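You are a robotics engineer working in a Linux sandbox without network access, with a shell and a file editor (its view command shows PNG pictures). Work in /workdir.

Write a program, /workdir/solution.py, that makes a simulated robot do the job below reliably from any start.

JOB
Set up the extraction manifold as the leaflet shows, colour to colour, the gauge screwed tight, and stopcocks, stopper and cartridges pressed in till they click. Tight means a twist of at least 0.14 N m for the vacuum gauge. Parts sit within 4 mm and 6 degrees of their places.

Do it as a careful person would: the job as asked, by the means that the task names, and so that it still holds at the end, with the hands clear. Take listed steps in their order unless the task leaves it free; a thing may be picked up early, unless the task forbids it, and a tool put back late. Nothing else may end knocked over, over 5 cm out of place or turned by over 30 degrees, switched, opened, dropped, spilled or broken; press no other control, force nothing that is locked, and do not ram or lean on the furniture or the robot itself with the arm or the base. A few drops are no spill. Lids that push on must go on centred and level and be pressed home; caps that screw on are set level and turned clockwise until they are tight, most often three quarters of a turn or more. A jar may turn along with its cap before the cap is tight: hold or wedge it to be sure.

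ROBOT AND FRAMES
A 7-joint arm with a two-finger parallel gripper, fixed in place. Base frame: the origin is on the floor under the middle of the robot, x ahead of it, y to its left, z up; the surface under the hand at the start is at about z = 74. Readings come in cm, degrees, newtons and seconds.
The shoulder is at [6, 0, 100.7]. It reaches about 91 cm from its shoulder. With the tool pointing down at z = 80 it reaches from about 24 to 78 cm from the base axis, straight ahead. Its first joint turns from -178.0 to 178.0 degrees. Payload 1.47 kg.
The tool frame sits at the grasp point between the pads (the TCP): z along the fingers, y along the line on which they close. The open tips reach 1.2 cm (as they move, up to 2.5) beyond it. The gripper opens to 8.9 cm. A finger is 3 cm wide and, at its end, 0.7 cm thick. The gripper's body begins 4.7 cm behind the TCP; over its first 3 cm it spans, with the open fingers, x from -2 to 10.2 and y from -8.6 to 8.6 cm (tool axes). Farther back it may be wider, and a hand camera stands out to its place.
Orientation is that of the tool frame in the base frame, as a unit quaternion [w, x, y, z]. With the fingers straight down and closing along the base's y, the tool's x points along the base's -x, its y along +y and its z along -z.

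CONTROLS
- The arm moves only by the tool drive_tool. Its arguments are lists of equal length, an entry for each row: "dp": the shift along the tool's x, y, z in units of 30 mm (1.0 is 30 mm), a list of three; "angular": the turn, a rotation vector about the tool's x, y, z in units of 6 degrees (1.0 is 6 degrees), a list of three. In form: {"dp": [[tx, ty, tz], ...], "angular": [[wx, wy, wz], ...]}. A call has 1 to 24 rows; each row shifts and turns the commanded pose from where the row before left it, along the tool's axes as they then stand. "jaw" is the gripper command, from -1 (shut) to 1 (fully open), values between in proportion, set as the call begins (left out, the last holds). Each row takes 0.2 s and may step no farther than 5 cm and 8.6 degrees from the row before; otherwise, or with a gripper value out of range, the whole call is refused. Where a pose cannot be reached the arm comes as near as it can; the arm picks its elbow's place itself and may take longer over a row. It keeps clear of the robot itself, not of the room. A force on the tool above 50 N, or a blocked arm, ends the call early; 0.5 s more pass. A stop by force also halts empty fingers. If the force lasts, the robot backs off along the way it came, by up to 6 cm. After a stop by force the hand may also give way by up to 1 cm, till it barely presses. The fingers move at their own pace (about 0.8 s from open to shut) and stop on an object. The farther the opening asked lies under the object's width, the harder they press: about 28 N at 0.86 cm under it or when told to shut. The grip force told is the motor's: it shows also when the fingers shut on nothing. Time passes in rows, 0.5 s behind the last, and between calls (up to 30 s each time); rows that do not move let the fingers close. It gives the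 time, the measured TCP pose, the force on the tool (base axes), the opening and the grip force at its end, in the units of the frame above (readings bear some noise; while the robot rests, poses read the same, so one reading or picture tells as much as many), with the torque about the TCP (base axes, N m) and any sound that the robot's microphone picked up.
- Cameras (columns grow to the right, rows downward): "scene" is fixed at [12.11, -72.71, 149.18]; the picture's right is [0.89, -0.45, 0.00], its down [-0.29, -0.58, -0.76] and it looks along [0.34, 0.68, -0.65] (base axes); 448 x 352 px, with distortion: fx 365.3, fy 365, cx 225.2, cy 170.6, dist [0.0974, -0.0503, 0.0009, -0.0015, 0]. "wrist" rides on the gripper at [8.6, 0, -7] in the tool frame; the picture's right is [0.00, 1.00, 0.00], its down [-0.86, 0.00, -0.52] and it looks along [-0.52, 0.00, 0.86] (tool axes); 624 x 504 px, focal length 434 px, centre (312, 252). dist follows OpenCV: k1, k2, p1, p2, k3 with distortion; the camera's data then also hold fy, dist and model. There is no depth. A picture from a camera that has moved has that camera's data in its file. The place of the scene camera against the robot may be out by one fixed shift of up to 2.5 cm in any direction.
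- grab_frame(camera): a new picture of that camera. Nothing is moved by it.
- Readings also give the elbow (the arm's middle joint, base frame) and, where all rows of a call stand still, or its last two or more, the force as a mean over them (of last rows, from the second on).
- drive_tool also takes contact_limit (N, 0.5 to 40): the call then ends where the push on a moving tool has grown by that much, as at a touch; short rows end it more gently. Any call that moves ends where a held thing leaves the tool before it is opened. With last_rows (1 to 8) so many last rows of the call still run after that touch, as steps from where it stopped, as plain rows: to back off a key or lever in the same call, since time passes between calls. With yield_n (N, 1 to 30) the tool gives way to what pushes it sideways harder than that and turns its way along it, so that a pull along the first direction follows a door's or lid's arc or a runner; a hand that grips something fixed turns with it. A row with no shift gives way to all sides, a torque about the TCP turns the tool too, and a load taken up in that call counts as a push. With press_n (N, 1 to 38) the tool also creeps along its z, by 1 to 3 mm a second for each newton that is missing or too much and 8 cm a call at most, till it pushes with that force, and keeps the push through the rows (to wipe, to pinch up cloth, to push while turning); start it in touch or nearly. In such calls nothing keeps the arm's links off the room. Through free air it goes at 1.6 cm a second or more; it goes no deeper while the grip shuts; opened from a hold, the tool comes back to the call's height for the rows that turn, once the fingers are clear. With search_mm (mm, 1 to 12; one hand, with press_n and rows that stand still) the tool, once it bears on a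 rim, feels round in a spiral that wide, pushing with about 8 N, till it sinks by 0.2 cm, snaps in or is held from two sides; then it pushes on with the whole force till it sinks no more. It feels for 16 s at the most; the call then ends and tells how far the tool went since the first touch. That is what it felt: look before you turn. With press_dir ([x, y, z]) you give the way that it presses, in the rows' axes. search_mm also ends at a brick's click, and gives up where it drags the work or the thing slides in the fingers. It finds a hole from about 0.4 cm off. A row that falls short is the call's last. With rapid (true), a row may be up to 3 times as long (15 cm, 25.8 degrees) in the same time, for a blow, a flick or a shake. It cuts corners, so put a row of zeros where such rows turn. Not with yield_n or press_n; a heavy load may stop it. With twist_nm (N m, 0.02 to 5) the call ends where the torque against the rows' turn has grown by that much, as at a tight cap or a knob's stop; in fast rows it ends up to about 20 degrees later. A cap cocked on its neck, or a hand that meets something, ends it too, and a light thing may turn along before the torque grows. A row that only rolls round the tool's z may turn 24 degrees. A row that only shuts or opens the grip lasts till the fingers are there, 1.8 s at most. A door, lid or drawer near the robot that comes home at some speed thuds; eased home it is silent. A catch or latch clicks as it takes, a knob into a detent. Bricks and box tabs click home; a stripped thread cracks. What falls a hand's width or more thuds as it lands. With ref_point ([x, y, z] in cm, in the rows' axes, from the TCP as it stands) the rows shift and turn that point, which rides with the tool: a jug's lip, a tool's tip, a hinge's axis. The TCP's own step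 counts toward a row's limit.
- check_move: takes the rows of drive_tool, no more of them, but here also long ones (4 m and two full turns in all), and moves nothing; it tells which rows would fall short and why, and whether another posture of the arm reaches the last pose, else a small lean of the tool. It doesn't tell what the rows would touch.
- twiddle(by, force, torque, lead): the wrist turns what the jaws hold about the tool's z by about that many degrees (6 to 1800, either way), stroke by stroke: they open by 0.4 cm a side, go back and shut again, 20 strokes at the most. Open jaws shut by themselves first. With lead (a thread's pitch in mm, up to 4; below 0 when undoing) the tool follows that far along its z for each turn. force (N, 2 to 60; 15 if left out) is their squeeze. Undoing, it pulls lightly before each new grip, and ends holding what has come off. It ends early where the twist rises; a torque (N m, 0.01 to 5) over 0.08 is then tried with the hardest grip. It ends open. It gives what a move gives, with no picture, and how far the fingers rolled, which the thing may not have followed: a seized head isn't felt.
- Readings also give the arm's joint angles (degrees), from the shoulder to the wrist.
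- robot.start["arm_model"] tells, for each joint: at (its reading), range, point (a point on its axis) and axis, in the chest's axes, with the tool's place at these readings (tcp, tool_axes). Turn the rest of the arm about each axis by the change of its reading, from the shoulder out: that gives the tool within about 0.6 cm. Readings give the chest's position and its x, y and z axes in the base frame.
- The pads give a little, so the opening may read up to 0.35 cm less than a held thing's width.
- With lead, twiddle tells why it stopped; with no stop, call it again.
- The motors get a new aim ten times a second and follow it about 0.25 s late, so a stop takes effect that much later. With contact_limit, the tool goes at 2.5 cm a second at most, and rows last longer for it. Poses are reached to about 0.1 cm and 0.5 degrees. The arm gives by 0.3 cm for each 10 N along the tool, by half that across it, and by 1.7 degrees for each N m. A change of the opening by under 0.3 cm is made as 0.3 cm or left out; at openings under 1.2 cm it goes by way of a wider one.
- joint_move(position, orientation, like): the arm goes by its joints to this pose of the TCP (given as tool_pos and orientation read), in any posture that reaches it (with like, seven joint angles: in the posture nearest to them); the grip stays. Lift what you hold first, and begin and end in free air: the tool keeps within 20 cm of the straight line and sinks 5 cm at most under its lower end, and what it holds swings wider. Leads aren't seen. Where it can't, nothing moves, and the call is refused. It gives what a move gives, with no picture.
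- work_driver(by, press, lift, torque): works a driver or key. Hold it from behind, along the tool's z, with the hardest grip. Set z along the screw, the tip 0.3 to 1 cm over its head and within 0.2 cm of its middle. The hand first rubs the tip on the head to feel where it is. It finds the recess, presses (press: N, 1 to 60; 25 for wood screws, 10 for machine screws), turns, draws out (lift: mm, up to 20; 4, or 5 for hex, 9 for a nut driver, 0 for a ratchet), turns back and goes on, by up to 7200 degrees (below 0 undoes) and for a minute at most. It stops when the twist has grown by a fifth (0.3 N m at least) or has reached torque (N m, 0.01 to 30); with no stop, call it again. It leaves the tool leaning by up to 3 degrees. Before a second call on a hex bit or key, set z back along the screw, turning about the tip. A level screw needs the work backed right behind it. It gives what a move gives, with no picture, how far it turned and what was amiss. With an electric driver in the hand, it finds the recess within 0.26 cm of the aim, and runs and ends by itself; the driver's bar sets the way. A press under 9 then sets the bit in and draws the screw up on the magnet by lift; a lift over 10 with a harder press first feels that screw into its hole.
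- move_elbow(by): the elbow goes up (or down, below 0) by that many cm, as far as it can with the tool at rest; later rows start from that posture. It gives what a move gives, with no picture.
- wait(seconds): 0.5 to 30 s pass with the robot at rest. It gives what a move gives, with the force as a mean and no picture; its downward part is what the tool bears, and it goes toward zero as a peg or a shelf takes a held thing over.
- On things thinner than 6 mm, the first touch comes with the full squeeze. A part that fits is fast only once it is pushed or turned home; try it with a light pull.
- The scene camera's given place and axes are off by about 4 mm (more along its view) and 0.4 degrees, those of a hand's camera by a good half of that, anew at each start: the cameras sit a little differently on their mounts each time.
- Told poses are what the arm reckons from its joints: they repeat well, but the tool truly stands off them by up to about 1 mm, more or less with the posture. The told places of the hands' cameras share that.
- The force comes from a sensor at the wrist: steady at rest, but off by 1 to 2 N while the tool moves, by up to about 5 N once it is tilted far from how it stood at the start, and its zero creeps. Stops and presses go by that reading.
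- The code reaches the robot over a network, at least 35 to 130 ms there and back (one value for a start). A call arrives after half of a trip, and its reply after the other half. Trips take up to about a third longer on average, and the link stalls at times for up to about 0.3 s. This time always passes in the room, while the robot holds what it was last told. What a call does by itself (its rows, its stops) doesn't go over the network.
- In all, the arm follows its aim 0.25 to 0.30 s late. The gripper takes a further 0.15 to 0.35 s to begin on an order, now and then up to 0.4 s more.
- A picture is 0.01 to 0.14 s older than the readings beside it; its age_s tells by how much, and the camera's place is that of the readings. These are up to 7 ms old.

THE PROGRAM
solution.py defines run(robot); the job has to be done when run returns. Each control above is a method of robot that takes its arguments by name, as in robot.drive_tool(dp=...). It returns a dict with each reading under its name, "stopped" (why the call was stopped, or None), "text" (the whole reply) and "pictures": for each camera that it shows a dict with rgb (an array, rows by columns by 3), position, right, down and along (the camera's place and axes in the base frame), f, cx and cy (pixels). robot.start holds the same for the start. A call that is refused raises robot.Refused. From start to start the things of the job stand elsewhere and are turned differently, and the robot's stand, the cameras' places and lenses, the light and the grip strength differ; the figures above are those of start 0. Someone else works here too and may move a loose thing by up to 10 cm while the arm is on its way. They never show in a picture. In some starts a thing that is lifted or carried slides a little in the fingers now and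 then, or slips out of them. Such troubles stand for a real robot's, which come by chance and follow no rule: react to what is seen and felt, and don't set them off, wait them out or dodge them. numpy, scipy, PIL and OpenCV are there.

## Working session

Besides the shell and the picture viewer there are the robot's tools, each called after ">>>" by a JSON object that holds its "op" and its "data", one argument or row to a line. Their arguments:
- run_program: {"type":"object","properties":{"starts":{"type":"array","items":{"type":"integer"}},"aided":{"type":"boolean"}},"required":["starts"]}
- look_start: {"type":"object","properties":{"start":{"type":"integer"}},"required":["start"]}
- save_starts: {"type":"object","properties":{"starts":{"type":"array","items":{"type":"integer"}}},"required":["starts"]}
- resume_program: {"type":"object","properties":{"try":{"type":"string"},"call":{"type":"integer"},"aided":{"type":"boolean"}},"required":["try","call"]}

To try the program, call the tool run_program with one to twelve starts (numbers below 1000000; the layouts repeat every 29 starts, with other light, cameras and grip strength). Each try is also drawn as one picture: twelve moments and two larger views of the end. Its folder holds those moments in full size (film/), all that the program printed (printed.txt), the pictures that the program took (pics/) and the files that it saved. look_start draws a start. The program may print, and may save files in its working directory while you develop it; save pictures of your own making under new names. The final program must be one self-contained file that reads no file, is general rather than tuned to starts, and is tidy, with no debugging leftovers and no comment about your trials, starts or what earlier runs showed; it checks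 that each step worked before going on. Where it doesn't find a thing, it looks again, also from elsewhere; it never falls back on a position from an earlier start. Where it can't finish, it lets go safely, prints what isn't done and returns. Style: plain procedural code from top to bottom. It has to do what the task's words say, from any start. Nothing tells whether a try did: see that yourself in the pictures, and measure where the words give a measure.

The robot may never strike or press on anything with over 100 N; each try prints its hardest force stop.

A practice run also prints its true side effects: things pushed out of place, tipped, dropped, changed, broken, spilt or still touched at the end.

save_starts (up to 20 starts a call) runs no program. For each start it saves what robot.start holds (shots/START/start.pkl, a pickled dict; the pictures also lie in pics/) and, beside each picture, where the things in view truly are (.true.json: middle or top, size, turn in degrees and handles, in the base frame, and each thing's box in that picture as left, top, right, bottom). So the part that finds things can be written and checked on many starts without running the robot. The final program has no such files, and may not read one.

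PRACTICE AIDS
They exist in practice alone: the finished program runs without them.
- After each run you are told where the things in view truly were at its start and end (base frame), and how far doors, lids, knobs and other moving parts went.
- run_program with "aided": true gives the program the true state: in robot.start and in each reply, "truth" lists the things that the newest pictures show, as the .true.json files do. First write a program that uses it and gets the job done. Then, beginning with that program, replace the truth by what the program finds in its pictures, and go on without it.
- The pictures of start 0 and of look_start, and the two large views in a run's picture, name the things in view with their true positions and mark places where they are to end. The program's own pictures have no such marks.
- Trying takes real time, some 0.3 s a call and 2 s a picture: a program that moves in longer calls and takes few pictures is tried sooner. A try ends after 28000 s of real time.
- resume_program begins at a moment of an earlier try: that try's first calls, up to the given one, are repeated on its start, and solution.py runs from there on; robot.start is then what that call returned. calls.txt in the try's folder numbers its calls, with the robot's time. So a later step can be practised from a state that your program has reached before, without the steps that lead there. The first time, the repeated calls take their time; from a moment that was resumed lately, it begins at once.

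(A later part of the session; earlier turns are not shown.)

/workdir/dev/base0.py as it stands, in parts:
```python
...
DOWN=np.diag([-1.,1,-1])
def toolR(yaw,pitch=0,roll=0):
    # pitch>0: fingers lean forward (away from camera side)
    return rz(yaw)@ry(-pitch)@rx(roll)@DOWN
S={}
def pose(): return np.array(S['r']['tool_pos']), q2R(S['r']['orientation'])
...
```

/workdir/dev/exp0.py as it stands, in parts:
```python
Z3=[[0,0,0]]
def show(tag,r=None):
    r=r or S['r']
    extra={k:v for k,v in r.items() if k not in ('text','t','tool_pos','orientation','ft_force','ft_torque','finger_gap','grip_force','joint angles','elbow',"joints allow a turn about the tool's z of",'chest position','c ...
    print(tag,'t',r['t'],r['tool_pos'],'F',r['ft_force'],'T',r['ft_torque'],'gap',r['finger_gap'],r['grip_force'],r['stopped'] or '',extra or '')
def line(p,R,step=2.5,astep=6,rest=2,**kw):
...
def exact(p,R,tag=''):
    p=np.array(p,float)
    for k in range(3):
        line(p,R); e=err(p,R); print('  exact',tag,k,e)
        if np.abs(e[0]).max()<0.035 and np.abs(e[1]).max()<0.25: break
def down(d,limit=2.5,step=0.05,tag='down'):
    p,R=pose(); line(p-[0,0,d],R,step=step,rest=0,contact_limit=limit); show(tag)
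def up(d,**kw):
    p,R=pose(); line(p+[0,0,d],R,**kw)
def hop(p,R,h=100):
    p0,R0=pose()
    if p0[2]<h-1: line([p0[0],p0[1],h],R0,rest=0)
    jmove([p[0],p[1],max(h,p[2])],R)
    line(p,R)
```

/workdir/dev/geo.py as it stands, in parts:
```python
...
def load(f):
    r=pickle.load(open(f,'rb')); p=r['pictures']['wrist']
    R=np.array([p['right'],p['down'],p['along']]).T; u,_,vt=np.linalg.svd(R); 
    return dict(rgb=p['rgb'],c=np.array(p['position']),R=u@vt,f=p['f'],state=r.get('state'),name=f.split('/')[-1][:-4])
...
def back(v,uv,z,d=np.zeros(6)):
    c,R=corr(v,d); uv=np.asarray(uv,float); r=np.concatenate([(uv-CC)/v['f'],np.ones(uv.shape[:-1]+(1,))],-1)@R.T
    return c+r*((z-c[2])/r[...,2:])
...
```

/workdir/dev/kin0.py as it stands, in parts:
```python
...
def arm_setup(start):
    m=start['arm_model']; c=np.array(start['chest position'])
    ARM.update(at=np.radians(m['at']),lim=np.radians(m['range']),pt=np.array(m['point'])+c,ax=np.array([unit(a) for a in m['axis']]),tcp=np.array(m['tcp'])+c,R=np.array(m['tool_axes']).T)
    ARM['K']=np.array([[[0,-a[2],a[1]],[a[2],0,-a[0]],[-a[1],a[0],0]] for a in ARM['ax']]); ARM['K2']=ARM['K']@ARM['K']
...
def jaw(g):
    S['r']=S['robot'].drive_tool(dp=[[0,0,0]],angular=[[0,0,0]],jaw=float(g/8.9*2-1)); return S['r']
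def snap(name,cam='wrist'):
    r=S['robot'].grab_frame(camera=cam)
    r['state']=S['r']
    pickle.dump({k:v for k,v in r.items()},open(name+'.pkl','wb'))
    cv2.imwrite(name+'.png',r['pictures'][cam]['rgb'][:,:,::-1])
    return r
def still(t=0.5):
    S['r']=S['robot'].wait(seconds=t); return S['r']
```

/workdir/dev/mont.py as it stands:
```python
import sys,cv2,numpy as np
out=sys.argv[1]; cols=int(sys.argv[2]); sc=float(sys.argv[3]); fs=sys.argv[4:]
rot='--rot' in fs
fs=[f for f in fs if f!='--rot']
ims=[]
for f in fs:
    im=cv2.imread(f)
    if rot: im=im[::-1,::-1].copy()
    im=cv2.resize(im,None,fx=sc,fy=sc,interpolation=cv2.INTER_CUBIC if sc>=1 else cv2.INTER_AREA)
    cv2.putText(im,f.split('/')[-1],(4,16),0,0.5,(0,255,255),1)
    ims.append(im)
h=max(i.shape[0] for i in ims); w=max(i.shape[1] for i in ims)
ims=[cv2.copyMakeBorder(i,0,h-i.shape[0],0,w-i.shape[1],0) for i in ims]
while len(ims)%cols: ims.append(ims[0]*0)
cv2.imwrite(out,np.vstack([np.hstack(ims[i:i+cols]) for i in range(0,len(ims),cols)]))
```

```bash
cd /workdir; cut -c1-260 runs/005_start0/printed.txt | head -120
```

```text
  exact p0 0 (array([-0.03, -0.01,  0.03]), array([ 0.  ,  0.  , -0.02]))
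down t 13.2 [58.06, -42.05, 76.55] F [-0.2, -0.1, 0.4] T [0.04, -0.02, -0.01] gap 2.35 0.0 stopped in row 14: the force on the tool changed by as much as was asked; the commanded pose now lies on the row's line, as far along as the tool got {'stopped in row 14
rest t 14.3 [58.07, -42.06, 76.55] F [0.0, -0.4, 0.3] T [0.06, 0.0, -0.01] gap 2.35 0.1  {'mean force': [-0.06, -0.25, 0.32]}
corner [ 58.07 -42.06  74.05]
up t 15.5 [57.98, -42.02, 76.62] F [0.1, -0.2, 0.0] T [0.03, 0.02, 0.0] gap 2.35 0.1  {'mean force': [0.03, -0.19, -0.03]}
up t 16.8 [57.98, -42.02, 76.74] F [0.0, -0.1, -0.3] T [0.02, 0.0, -0.01] gap 2.35 0.0  {'mean force': [0.07, -0.2, -0.08]}
refused it found no way there; nothing moved [-36.  68.  -3.  27.  -1. 114.  -9.] 11.537622357303752
  exact p30 0 (array([-1.55,  0.91,  8.48]), array([-1.019e+01, -1.777e+01, -1.000e-02]))
  exact p30 1 (array([-1.54,  0.91,  8.49]), array([-1.019e+01, -1.777e+01, -1.000e-02]))
  exact p30 2 (array([-1.54,  0.91,  8.49]), array([-1.019e+01, -1.777e+01, -1.000e-02]))
down t 28.6 [58.74, -42.42, 83.08] F [0.2, -0.4, -0.1] T [0.05, 0.03, -0.01] gap 2.35 0.0  
rest t 29.6 [58.75, -42.43, 83.09] F [0.3, -0.5, -0.2] T [0.07, 0.05, -0.01] gap 2.35 0.1  {'mean force': [0.2, -0.44, -0.2]}
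corner [ 57.03104927 -41.43332461  80.88504046]
up t 30.9 [58.77, -42.44, 83.2] F [0.3, -0.3, -0.3] T [0.05, 0.05, 0.0] gap 2.35 0.0  {'mean force': [0.19, -0.39, -0.24]}
up t 32.1 [58.75, -42.41, 83.3] F [-0.2, -0.4, -0.3] T [0.05, -0.01, -0.01] gap 2.35 0.2  {'mean force': [-0.04, -0.43, -0.23]}
refused it found no way there; nothing moved [-34.  69.  -6.  34.  -2. 134. -10.] 23.73471977809428
  exact p60 0 (array([-2.05,  1.37, 11.09]), array([-25.  , -43.43,  -0.07]))
  exact p60 1 (array([-2.06,  1.34, 11.13]), array([-25.04, -43.54,  -0.08]))
  exact p60 2 (array([-2.06,  1.34, 11.12]), array([-25.04, -43.54,  -0.08]))
down t 42.9 [58.53, -42.23, 84.23] F [-0.1, -0.7, -0.2] T [0.09, 0.01, -0.01] gap 2.35 0.2  
rest t 44.0 [58.53, -42.24, 84.24] F [-0.1, -0.6, -0.1] T [0.08, 0.0, -0.01] gap 2.35 0.0  {'mean force': [-0.06, -0.56, -0.12]}
corner [ 56.79115749 -41.23255517  82.05562786]
up t 45.3 [58.54, -42.23, 84.33] F [0.1, -0.5, -0.1] T [0.07, 0.02, -0.01] gap 2.35 0.0  {'mean force': [0.03, -0.49, -0.04]}
up t 46.5 [58.53, -42.23, 84.42] F [0.1, -0.5, -0.2] T [0.07, 0.02, -0.01] gap 2.35 0.0  {'mean force': [-0.01, -0.45, -0.26]}
  exact p-30 0 (array([ 0.07, -0.12,  0.97]), array([-0.45, -0.6 ,  0.17]))
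  exact p-30 1 (array([ 0.09, -0.16,  0.96]), array([-0.14, -0.22, -0.15]))
  exact p-30 2 (array([ 0.28, -0.11,  0.96]), array([-0.42, -0.38, -0.19]))
down t 58.0 [56.15, -40.94, 76.95] F [-1.2, 2.2, 4.1] T [-0.03, 0.07, -0.05] gap 1.4 0.2 stopped in row 2: the force on the tool changed by as much as was asked; the commanded pose now lies on the row's line, as far along as the tool got {'stopped in row 2': "
rest t 59.1 [56.13, -41.07, 76.93] F [-0.9, 0.3, 3.3] T [-0.07, 0.02, -0.05] gap 2.4 0.1  {'mean force': [-1.04, 0.26, 3.26]}
corner [ 58.41528144 -42.41398212  75.59538365]
up t 60.4 [56.14, -40.89, 76.92] F [0.4, -0.5, 2.7] T [-0.12, -0.02, -0.09] gap 2.4 0.1  {'mean force': [0.22, -0.22, 2.5]}
up t 61.6 [56.13, -40.86, 76.93] F [-0.2, 0.8, 1.3] T [-0.12, 0.0, -0.08] gap 2.4 0.0  {'mean force': [0.04, 0.34, 1.58]}
  exact  0 (array([-0.04, -0.06, -0.01]), array([ 0.39, -0.26,  0.12]))
  exact  1 (array([ 0.03,  0.05, -0.01]), array([-0.25, -0.03, -0.13]))
  exact  2 (array([ 0.03,  0.05, -0.01]), array([-0.25, -0.03, -0.13]))
grip t 75.6 [37.89, -28.88, 79.33] F [-0.3, 0.0, -0.2] T [0.0, -0.04, 0.0] gap 4.15 27.4  {'mean force': [-0.36, -0.03, -0.16]}
lift t 77.0 [37.84, -28.94, 82.36] F [-0.2, -0.2, -0.6] T [0.02, -0.03, -0.01] gap 4.15 27.2  {'mean force': [-0.12, -0.05, -0.51]}
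  exact  0 (array([ 0.  , -0.03,  0.06]), array([ 0.28, -0.2 , -0.37]))
  exact  1 (array([0.01, 0.03, 0.  ]), array([-0.09,  0.07,  0.11]))
down t 89.0 [57.08, 0.24, 87.09] F [-0.2, -0.1, -0.7] T [0.01, -0.02, 0.0] gap 4.15 27.7 stopped in row 14: the force on the tool changed by as much as was asked; the commanded pose now lies on the row's line, as far along as the tool got {'stopped in row 14':
down t 92.3 [57.0, 0.26, 86.55] F [-1.2, -0.1, -1.4] T [-0.04, 0.07, -0.01] gap 4.15 27.9 stopped in row 13: the force on the tool changed by as much as was asked; the commanded pose now lies on the row's line, as far along as the tool got {'stopped in row 13'
twiddle t 159.7 [57.1, 0.32, 86.3] F [0.1, -0.4, -0.1] T [0.06, 0.02, -0.01] gap 6.15 0.0  {'mean force': [0.08, -0.44, -0.1], 'fingers rolled': 990.0, 'strokes': 7}
8, -0.44, -0.1]
ft_torque: [0.06, 0.02, -0.01]
finger_gap: 6.15
grip_force: 0.0
joint angles: [16.7, 15.8, -17.3, 115.8, 5.8, 49.6, 156.4]
elbow: [18.71, 2.19, 127.51]
chest position: [0.0, -0.0, 100.69]
chest axes: [[1.0, 0.0, 0.0], [0.0, 1.0, 0.0], [0.0, 0.0, 1.0]]
fingers rolled: 990.0
strokes: 7
twiddle t 184.7 [57.02, 0.22, 86.32] F [-0.2, -0.2, 0.1] T [0.03, -0.04, 0.0] gap 6.15 0.1 the twist at the wrist rose to the torque asked for {'mean force': [-0.3, -0.16, 0.09], 'fingers rolled': 83.0, 'strokes': 3}
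p: 6.15
grip_force: 0.1
joint angles: [6.8, 15.0, -6.8, 116.1, 1.9, 49.3, 68.3]
elbow: [18.62, 0.9, 127.71]
chest position: [0.0, -0.0, 100.69]
chest axes: [[1.0, 0.0, 0.0], [0.0, 1.0, 0.0], [0.0, 0.0, 1.0]]
fingers rolled: 83.0
strokes: 3
stopped: the twist at the wrist rose to the torque asked for
  exact  0 (array([ 0.  ,  0.02, -0.06]), array([-0.23, -0.23,  0.15]))
  exact  1 (array([0.04, 0.02, 0.06]), array([0.  , 0.23, 0.15]))
  exact  2 (array([ 0.01,  0.01, -0.04]), array([0.  , 0.23, 0.15]))
grip t 201.1 [51.05, 44.6, 84.97] F [-0.1, 0.2, 0.1] T [0.04, -0.12, 0.01] gap 1.2 27.8  {'mean force': [-0.41, -0.34, 0.12]}
lift t 203.4 [51.04, 44.61, 86.96] F [-0.2, -0.1, -2.7] T [0.01, -0.04, -0.01] gap 1.2 27.3  {'mean force': [-0.22, -0.23, -2.63]}
  exact  0 (array([0.06, 0.02, 0.03]), array([-0.  , -0.11,  0.  ]))
  exact  1 (array([0.06, 0.02, 0.04]), array([-0.  , -0.11,  0.  ]))
  exact  2 (array([-0.08, -0.03, -0.02]), array([0.23, 0.34, 0.  ]))
down t 218.4 [56.98, 17.62, 96.7] F [-0.4, -0.3, -2.6] T [0.03, -0.06, 0.0] gap 1.2 27.7  
down t 223.8 [56.96, 17.59, 86.08] F [-0.2, -0.6, -2.4] T [0.09, -0.08, -0.02] gap 1.2 27.9  
down t 225.7 [56.97, 17.59, 86.05] F [-0.3, -0.2, -2.2] T [0.02, -0.06, 0.01] gap 1.2 27.6 stopped in row 6: the force on the tool changed by as much as was asked; the commanded pose now lies on the row's line, as far along as the tool got {'stopped in row 6':
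set t 226.8 [56.99, 17.59, 86.05] F [-0.4, -0.2, -2.7] T [0.02, -0.06, -0.01] gap 1.2 28.1  {'mean force': [-0.49, -0.26, -2.56]}
open t 228.1 [56.99, 17.6, 86.06] F [-0.4, -0.4, -0.4] T [0.05, -0.07, -0.01] gap 2.55 0.1  {'mean force': [-0.42, -0.2, -1.02]}
  exact  0 (array([ 0.  , -0.08, -0.03]), array([ 0.08, -0.08,  0.06]))
  exact  1 (array([-0.03,  0.08,  0.07]), array([ 0.34,  0.31, -0.43]))
  exact  2 (array([ 0.04,  0.  , -0.07]), array([-0.41, -0.06,  0.38]))
grip t 242.5 [38.94, 42.4, 84.93] F [-0.3, -0.2, -0.1] T [0.03, -0.03, -0.01] gap 1.6 28.2  {'mean force': [-0.25, -0.21, -0.07]}
lift t 244.0 [38.92, 42.37, 90.0] F [-0.3, -0.4, -0.3] T [0.06, -0.04, 0.0] gap 1.6 27.9  {'mean force': [-0.57, -0.49, -0.07]}
  exact  0 (array([0.03, 0.03, 0.01]), array([-0.08,  0.08,  0.08]))
down t 256.6 [57.09, 20.09, 90.35] F [-0.9, -0.5, 0.1] T [0.01, 0.0, 0.0] gap 1.6 27.9  
down t 260.4 [57.12, 20.14, 86.3] F [-0.4, -0.5, -0.1] T [0.07, -0.07, 0.0] gap 1.6 28.1  
down t 264.5 [57.1, 20.11, 85.73] F [-0.4, -0.2, 0.7] T [0.04, -0.07, 0.0] gap 1.6 28.0 stopped in row 17: the force on the tool changed by as much as was asked; the commanded pose now lies on the row's line, as far along as the tool got {'stopped in row 17': 
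open t 265.7 [57.1, 20.11, 85.72] F [-0.3, -0.1, 0.1] T [0.01, -0.04, 0.0] gap 2.6 0.0  {'mean force': [-0.4, -0.26, 0.19]}
  exact  0 (array([-0.02, -0.01, -0.02]), array([-0.25, -0.23,  0.06]))
  exact  1 (array([-0.01, -0.01, -0.01]), array([ 0.01,  0.16, -0.43]))
  exact  2 (array([0.01, 0.07, 0.  ]), array([ 0.49, -0.02,  0.06]))
grip t 278.8 [39.81, 52.58, 85.0] F [-0.4, -0.4, 0.0] T [0.06, -0.06, -0.01] gap 1.6 28.1  {'mean force': [-0.37, -0.47, -0.02]}
lift t 280.3 [39.84, 52.6, 90.04] F [-0.5, -0.3, -0.2] T [0.03, -0.06, -0.01] gap 1.6 28.2  {'mean force': [-0.49, -0.48, -0.07]}
  exact  0 (array([-0.01, -0.  , -0.05]), array([ 0.32,  0.16, -0.16]))
  exact  1 (array([0.  , 0.01, 0.07]), array([-0.41, -0.08, -0.16]))
  exact  2 (array([ 0.  ,  0.03, -0.05]), array([0.32, 0.16, 0.32]))
down t 295.7 [57.08, 15.13, 90.34] F [-0.5, -0.2, -0.3] T [0.09, -0.03, 0.0] gap 1.6 27.8  
down t 299.6 [57.1, 15.12, 86.27] F [-0.7, -0.4, 0.1] T [0.09, -0.03, 0.0] gap 1.6 27.9  
down t 302.8 [57.08, 15.11, 85.8] F [-0.4, -0.3, 0.6] T [0.07, -0.05, 0.0] gap 1.6 28.3 stopped in row 13: the force on the tool changed by as much as was asked; the commanded pose now lies on the row's line, as far along as the tool got {'stopped in row 13': 
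open t 304.0 [57.08, 15.11, 85.8] F [-0.5, -0.5, 0.2] T [0.07, -0.07, 0.0] gap 2.6 0.1  {'mean force': [-0.37, -0.46, 0.32]}
  exact  0 (array([-0.02,  0.  , -0.02]), array([ 0.16, -0.01,  0.06]))
grip t 314.7 [39.18, 45.8, 84.99] F [-0.4, -0.3, 0.2] T [0.06, -0.07, 0.0] gap 1.6 27.9  {'mean force': [-0.45, -0.3, 0.13]}
lift t 316.1 [39.22, 45.84, 90.01] F [-0.5, -0.1, -0.2] T [0.02, -0.07, -0.01] gap 1.6 27.8  {'mean force': [-0.6, -0.51, 0.08]}
  exact  0 (array([ 0.05, -0.05,  0.02]), array([-0.16,  0.  ,  0.16]))
  exact  1 (array([-0.05,  0.  , -0.1 ]), array([-0.08, -0.08, -0.4 ]))
  exact  2 (array([ 0.03, -0.05,  0.02]), array([ 0.41, -0.24,  0.16]))
down t 331.3 [57.06, 26.11, 90.41] F [-1.0, 0.4, 0.7] T [0.03, 0.03, -0.01] gap 1.6 28.0  
down t 335.2 [57.11, 26.15, 86.35] F [-0.8, -0.2, 0.1] T [0.03, -0.12, 0.0] gap 1.6 27.9  
down t 338.7 [57.11, 26.15, 85.78] F [-0.4, -0.2, 0.3] T [0.03, -0.07, -0.01] gap 1.6 27.7 stopped in row 15: the force on the tool changed by as much as was asked; the commanded pose now lies on the row's line, as far along as the tool got {'stopped in row 15
open t 340.0 [57.11, 26.15, 85.78] F [-0.5, -0.4, 0.2] T [0.04, -0.07, 0.0] gap 2.6 0.0  {'mean force': [-0.48, -0.35, 0.17]}
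  exact  0 (array([-0.01,  0.  ,  0.03]), array([ 0.28, -0.05,  0.27]))
  exact  1 (array([-0.01,  0.01,  0.04]), array([-0.15,  0.09, -0.27]))
  exact  2 (array([ 0.01,  0.  , -0.07]), array([-0.11,  0.2 ,  0.15]))
grip t 354.0 [70.49, 49.59, 81.17] F [-0.5, -0.7, 1.0] T [-0.04, 0.2, 0.06] gap 1.2 27.9  {'mean force': [0.28, -0.13, 0.92]}
lift t 356.3 [70.5, 49.55, 82.64] F [0.5, 0.0, -2.3] T [-0.14, 0.13, 0.03] gap 1.2 28.0  {'mean force': [0.35, 0.04, -2.22]}
down t 363.1 [57.05, 46.09, 81.19] F [0.4, -0.1, -1.7] T [-0.11, 0.13, 0.02] gap 1.2 28.2 stopped in row 19: the force on the tool changed by as much as was asked; the commanded pose now lies on the row's line, as far along as the tool got {'stopped in row 19'
refused it found no way there; nothing moved [ 43.  57.  -0.  34.   0.  89. -16.] 3.349174708249915
refused it found no way there; nothing moved [40. 63.  0. 22. -0. 95. 71.] 1.2942961165882252
```

```bash
cd /workdir
R=runs/005_start0; python3 dev/mont.py v/a.png 4 0.78 $R/g_{in,over,set,done}.png $R/r_{in,over,done}.png $R/t_{in-2.5,over2.5,done-8.5}.png $R/l_{in,2}.png; sed -n 20,70p $R/calls.txt | tr '\n' ';'
```

```text
20 33.2 s drive_tool;21 34.1 s drive_tool;22 35.0 s drive_tool;23 35.8 s drive_tool;24 36.6 s drive_tool;25 42.1 s drive_tool;26 42.9 s drive_tool;27 44.0 s wait;28 45.3 s drive_tool;29 46.5 s drive_tool;30 47.6 s drive_tool;31 50.2 s joint_move;32 52.2 s drive_tool;33 53.5 s drive_tool;34 54.7 s drive_tool;35 57.0 s drive_tool;36 58.0 s drive_tool;37 59.1 s wait;38 60.4 s drive_tool;39 61.6 s drive_tool;40 63.5 s drive_tool;41 64.9 s drive_tool;42 66.2 s drive_tool;43 67.7 s joint_move;44 69.6 s drive_tool;45 69.7 s grab_frame;46 71.1 s drive_tool;47 72.4 s drive_tool;48 73.6 s drive_tool;49 75.6 s drive_tool;50 77.0 s drive_tool;51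 77.1 s grab_frame;52 79.0 s drive_tool;53 81.4 s joint_move;54 83.0 s drive_tool;55 83.1 s grab_frame;56 84.4 s drive_tool;57 85.7 s drive_tool;58 89.0 s drive_tool;59 92.3 s drive_tool;60 92.4 s grab_frame;61 159.7 s twiddle;62 184.7 s twiddle;63 186.1 s drive_tool;64 187.5 s drive_tool;65 187.6 s grab_frame;66 189.1 s drive_tool;67 190.3 s drive_tool;68 192.7 s joint_move;69 195.3 s drive_tool;70 196.9 s drive_tool;
```

View /workdir/v/a.png

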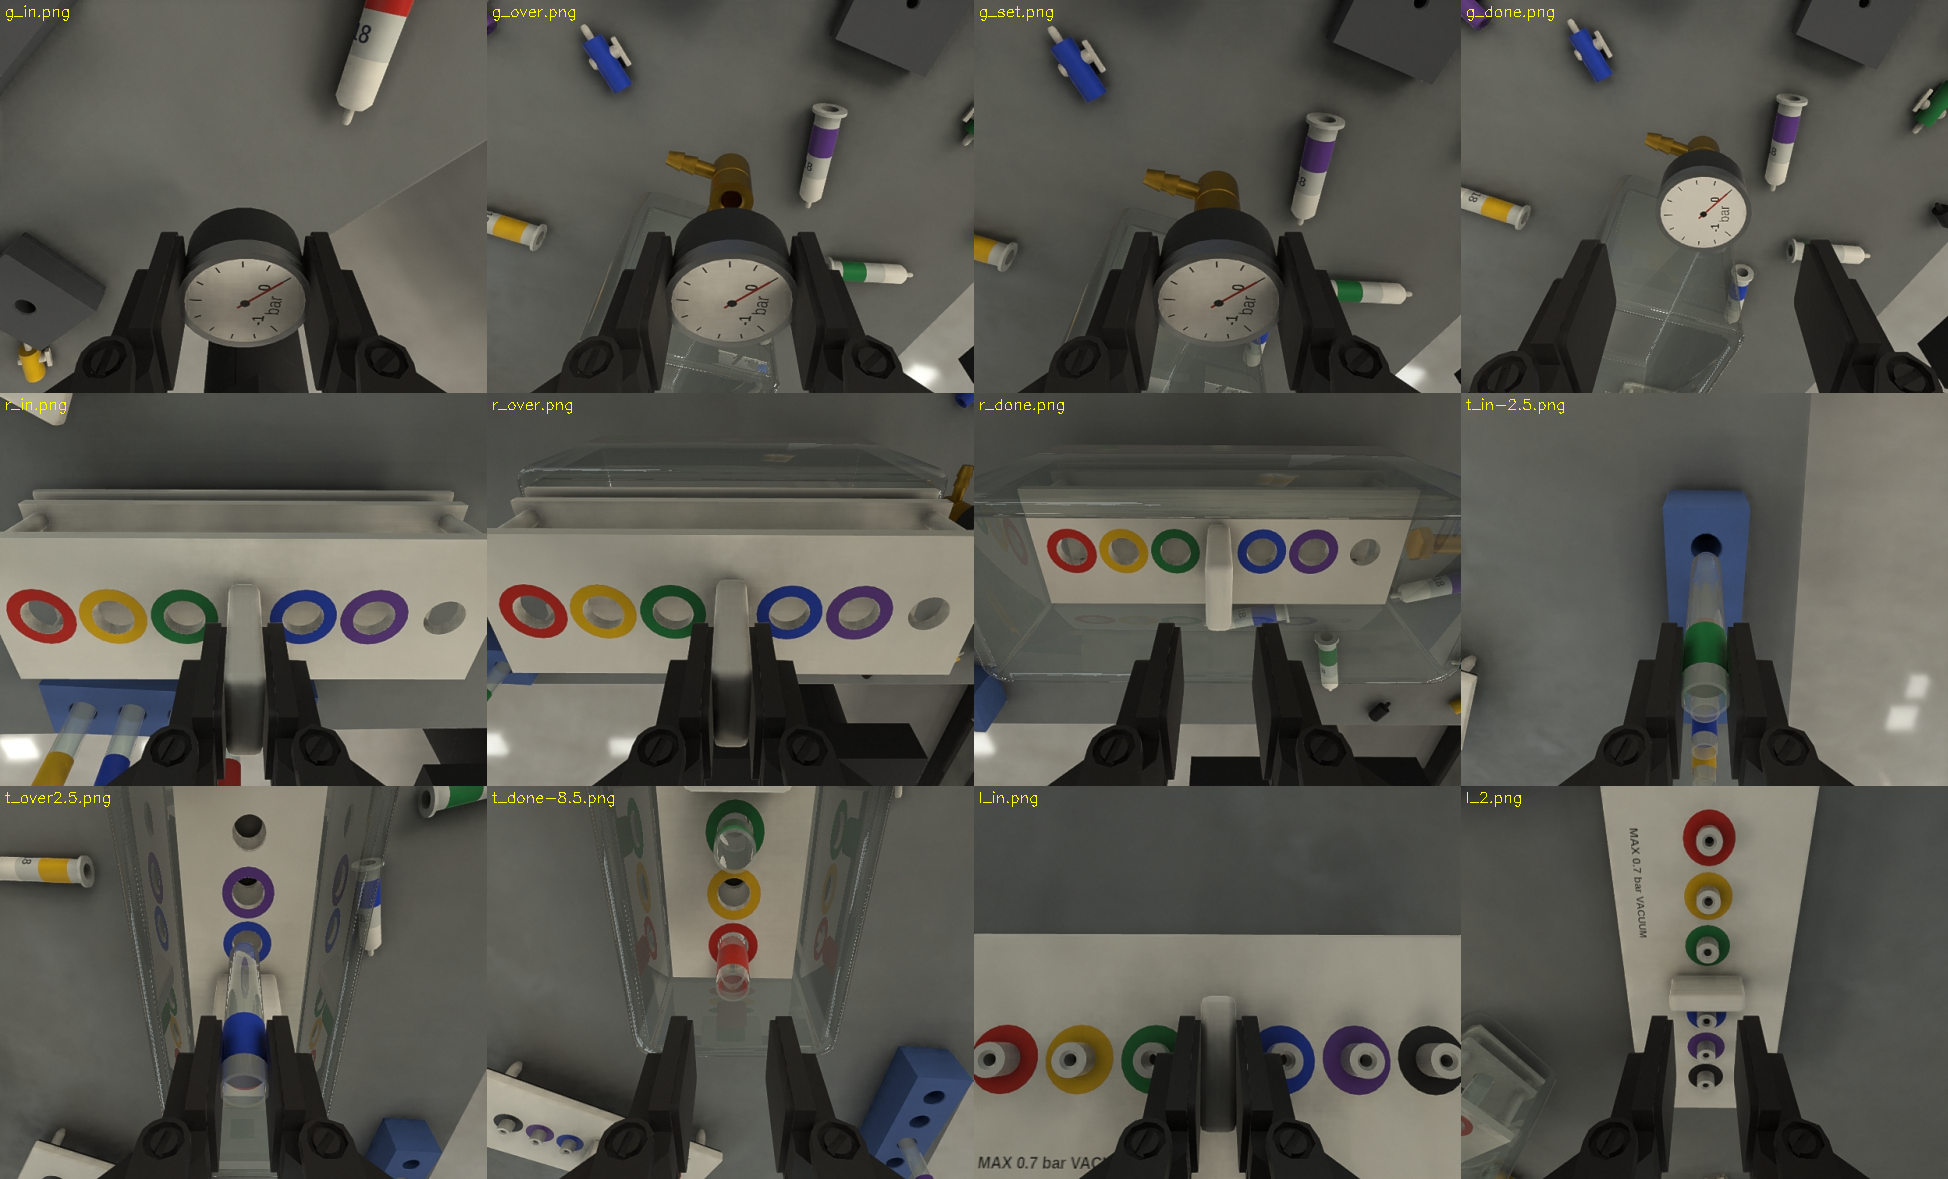

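```bash
cd /workdir
python3 - <<'EOF'
s=open('dev/exp0.py').read()
s=s.replace("r['stopped'] or '',extra or '')","(r['stopped'] or '')[:40],{k:v for k,v in extra.items() if not k.startswith('stopped') and k!='mean force'} or '')").replace("; print('  exact',tag,k,e)","")
open('dev/exp0.py','w').write(s)
EOF
cat dev/base0.py dev/kin0.py dev/exp0.py > solution.py; cat >> solution.py <<'EOF'
def dirv(a): return np.array([np.cos(np.radians(a)),np.sin(np.radians(a)),0])
def run(robot):
    S['robot']=robot; S['r']=robot.start; arm_setup(pickle.loads(START))
    jaw(3); R=toolR(149+90-180+180); R=toolR(239); c=np.array([57.7,47.1,80.6])
    hop(c+[0,0,5],R,92); exact(c+[0,0,1.3],R); jaw(0); show('grip'); up(2); snap('l_in')
    R=toolR(180); t=np.array([57.1,17.6,0])
    hop(t+[0,0,81.9+12.6+1],R,99); snap('l_over'); exact(t+[0,0,81.9+12.6+.3],R); down(1.2,3); down(2.4,4,0.1); down(1.2,4); still(); show('set'); jaw(2.6); up(8); snap('l_done')
    # name, body middle, tip direction, top end from middle, length, radius
    parts=[('yel',np.array([36.8,-9.0,74.6])+0.2*dirv(41),-49,1.9,3.85,0.6,-5.5),('stp',np.array([33.75,1.0,74.6]),-31,1.2,2.65,0.6,8.5),('red',np.array([39.9,-37.4,74.9]),130,3.7,7.4,0.8,-5.5)]
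    for n,c,a,top,L,r,o in parts:
        if n=='stp': c=np.array(STP)
        jaw(3.4); R=toolR(a if n=='red' else a+180)
        hop([c[0],c[1],82],R,97); snap(n+'_pre'); exact([c[0],c[1],76.62],R); jaw(0); show(n+' grip'); up(3); snap(n+'_in')
        s=np.array([55.,42,74+r]); b=60
        R=toolR(b if n=='red' else b+180); hop([s[0],s[1],77.5],R,97); down(1.2,2.5); jaw(3.4); up(6); snap(n+'_staged')
        lat={'yel':-0.17,'stp':0,'red':0}[n]
        R=toolR(b+180,-60); apex=s-dirv(b)*(top-(0.45 if n!='red' else 2.2))-[0,0,r]+lat*dirv(b+90)*-1
        p=apex-R@[-1.6,0,2.5]; jaw(2.6)
        hop(p+[0,0,3],R,90); snap(n+'_pre2'); exact(p+[0,0,0.3],R); down(1.0,2.5); p1,R1=pose(); print('apex',p1+R1@[-1.6,0,2.5]-apex)
        p1,R1=pose(); jaw(0); show('grip'); p2,R2=pose(); up(4); snap(n+'_in2')
        tip=R1.T@(s+dirv(b)*(L-top)+lat*dirv(b+90)*-1-p1); tip[1]=0
        R=toolR(110,30); h=np.array([51.085,-16.956,75.6]) if n!='red' else np.array([62.596,-18.56,77.53])
        hop(h-R@tip+[0,0,1.5],R,100); snap(n+'_overh'); exact(h-R@tip+[0,0,0.2],R)
        if n=='red': down(2.4,2.5,0.1)
        down(1.2,2.5); p1,R1=pose(); print('tip',p1+R1@tip-h); snap(n+'_inh'); jaw(2.6); up(5); snap(n+'_stand')
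        dep=0.75 if n!='red' else 3.0
        R=toolR({'yel':200,'stp':180,'red':150}[n]); g=0.7 if n=='yel' else 1.2 if n=='stp' else 1.5
        p=h+[0,0,L-dep-g+2.5]; jaw(3 if n=='red' else 2.4); hop(p+[0,0,4],R,88); snap(n+'_pre3'); exact(p,R); jaw(0); show('grip'); up(5); snap(n+'_in3')
        R=toolR(180 if n!='red' else 90); port=np.array([57.1,17.6-o,89.0+(3.1 if n=='red' else 0)]); p=port+[0,0,L-g+2.5]
        hop(p+[0,0,1.5],R,105); snap(n+'_overp'); exact(p+[0,0,0.3],R); down(1.2,2.5); snap(n+'_inp')
        for k in range(2):
            p1,R1=pose(); S['r']=robot.drive_tool(dp=Z3*10,angular=Z3*10,press_n=12+12*k); show('press')
        jaw(2.0 if n!='red' else 3); up(6); snap(n+'_done')
EOF
python3 - <<'EOF'
import pickle,sys
sys.path.insert(0,'dev')
from geo import *
d=pickle.load(open('shots/0/start.pkl','rb')); d.pop('pictures')
v=load('runs/003_start0/sc.pkl'); P=back(v,[(1838-998)/1.6,243/1.6],74.6,np.load('dev/d0.npy')); print(P)
s=open('solution.py').read()+f"\nSTART={pickle.dumps(d)!r}\nSTP={[float(x) for x in P]}\n"
open('solution.py','w').write(s)
EOF
```

```text
[35.40750839  0.28722784 74.6       ]
```

>>> {"op": "resume_program", "data": {
  "try": "005_start0",
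  "call": 192
}}

```text
refused: call: 1 to 188 in that try
```

```bash
cd /workdir && ls && wc -l dev/*.py solution.py && ls runs
```

```text
dev
pics
runs
shots
solution.py
start0
v
   41 dev/base0.py
   39 dev/cal1.py
   27 dev/exp0.py
   61 dev/geo.py
   52 dev/kin0.py
   16 dev/m1.py
   16 dev/m2.py
   15 dev/mont.py
  156 solution.py
  423 total
002_start1
003_start0
004_start0
005_start0
```

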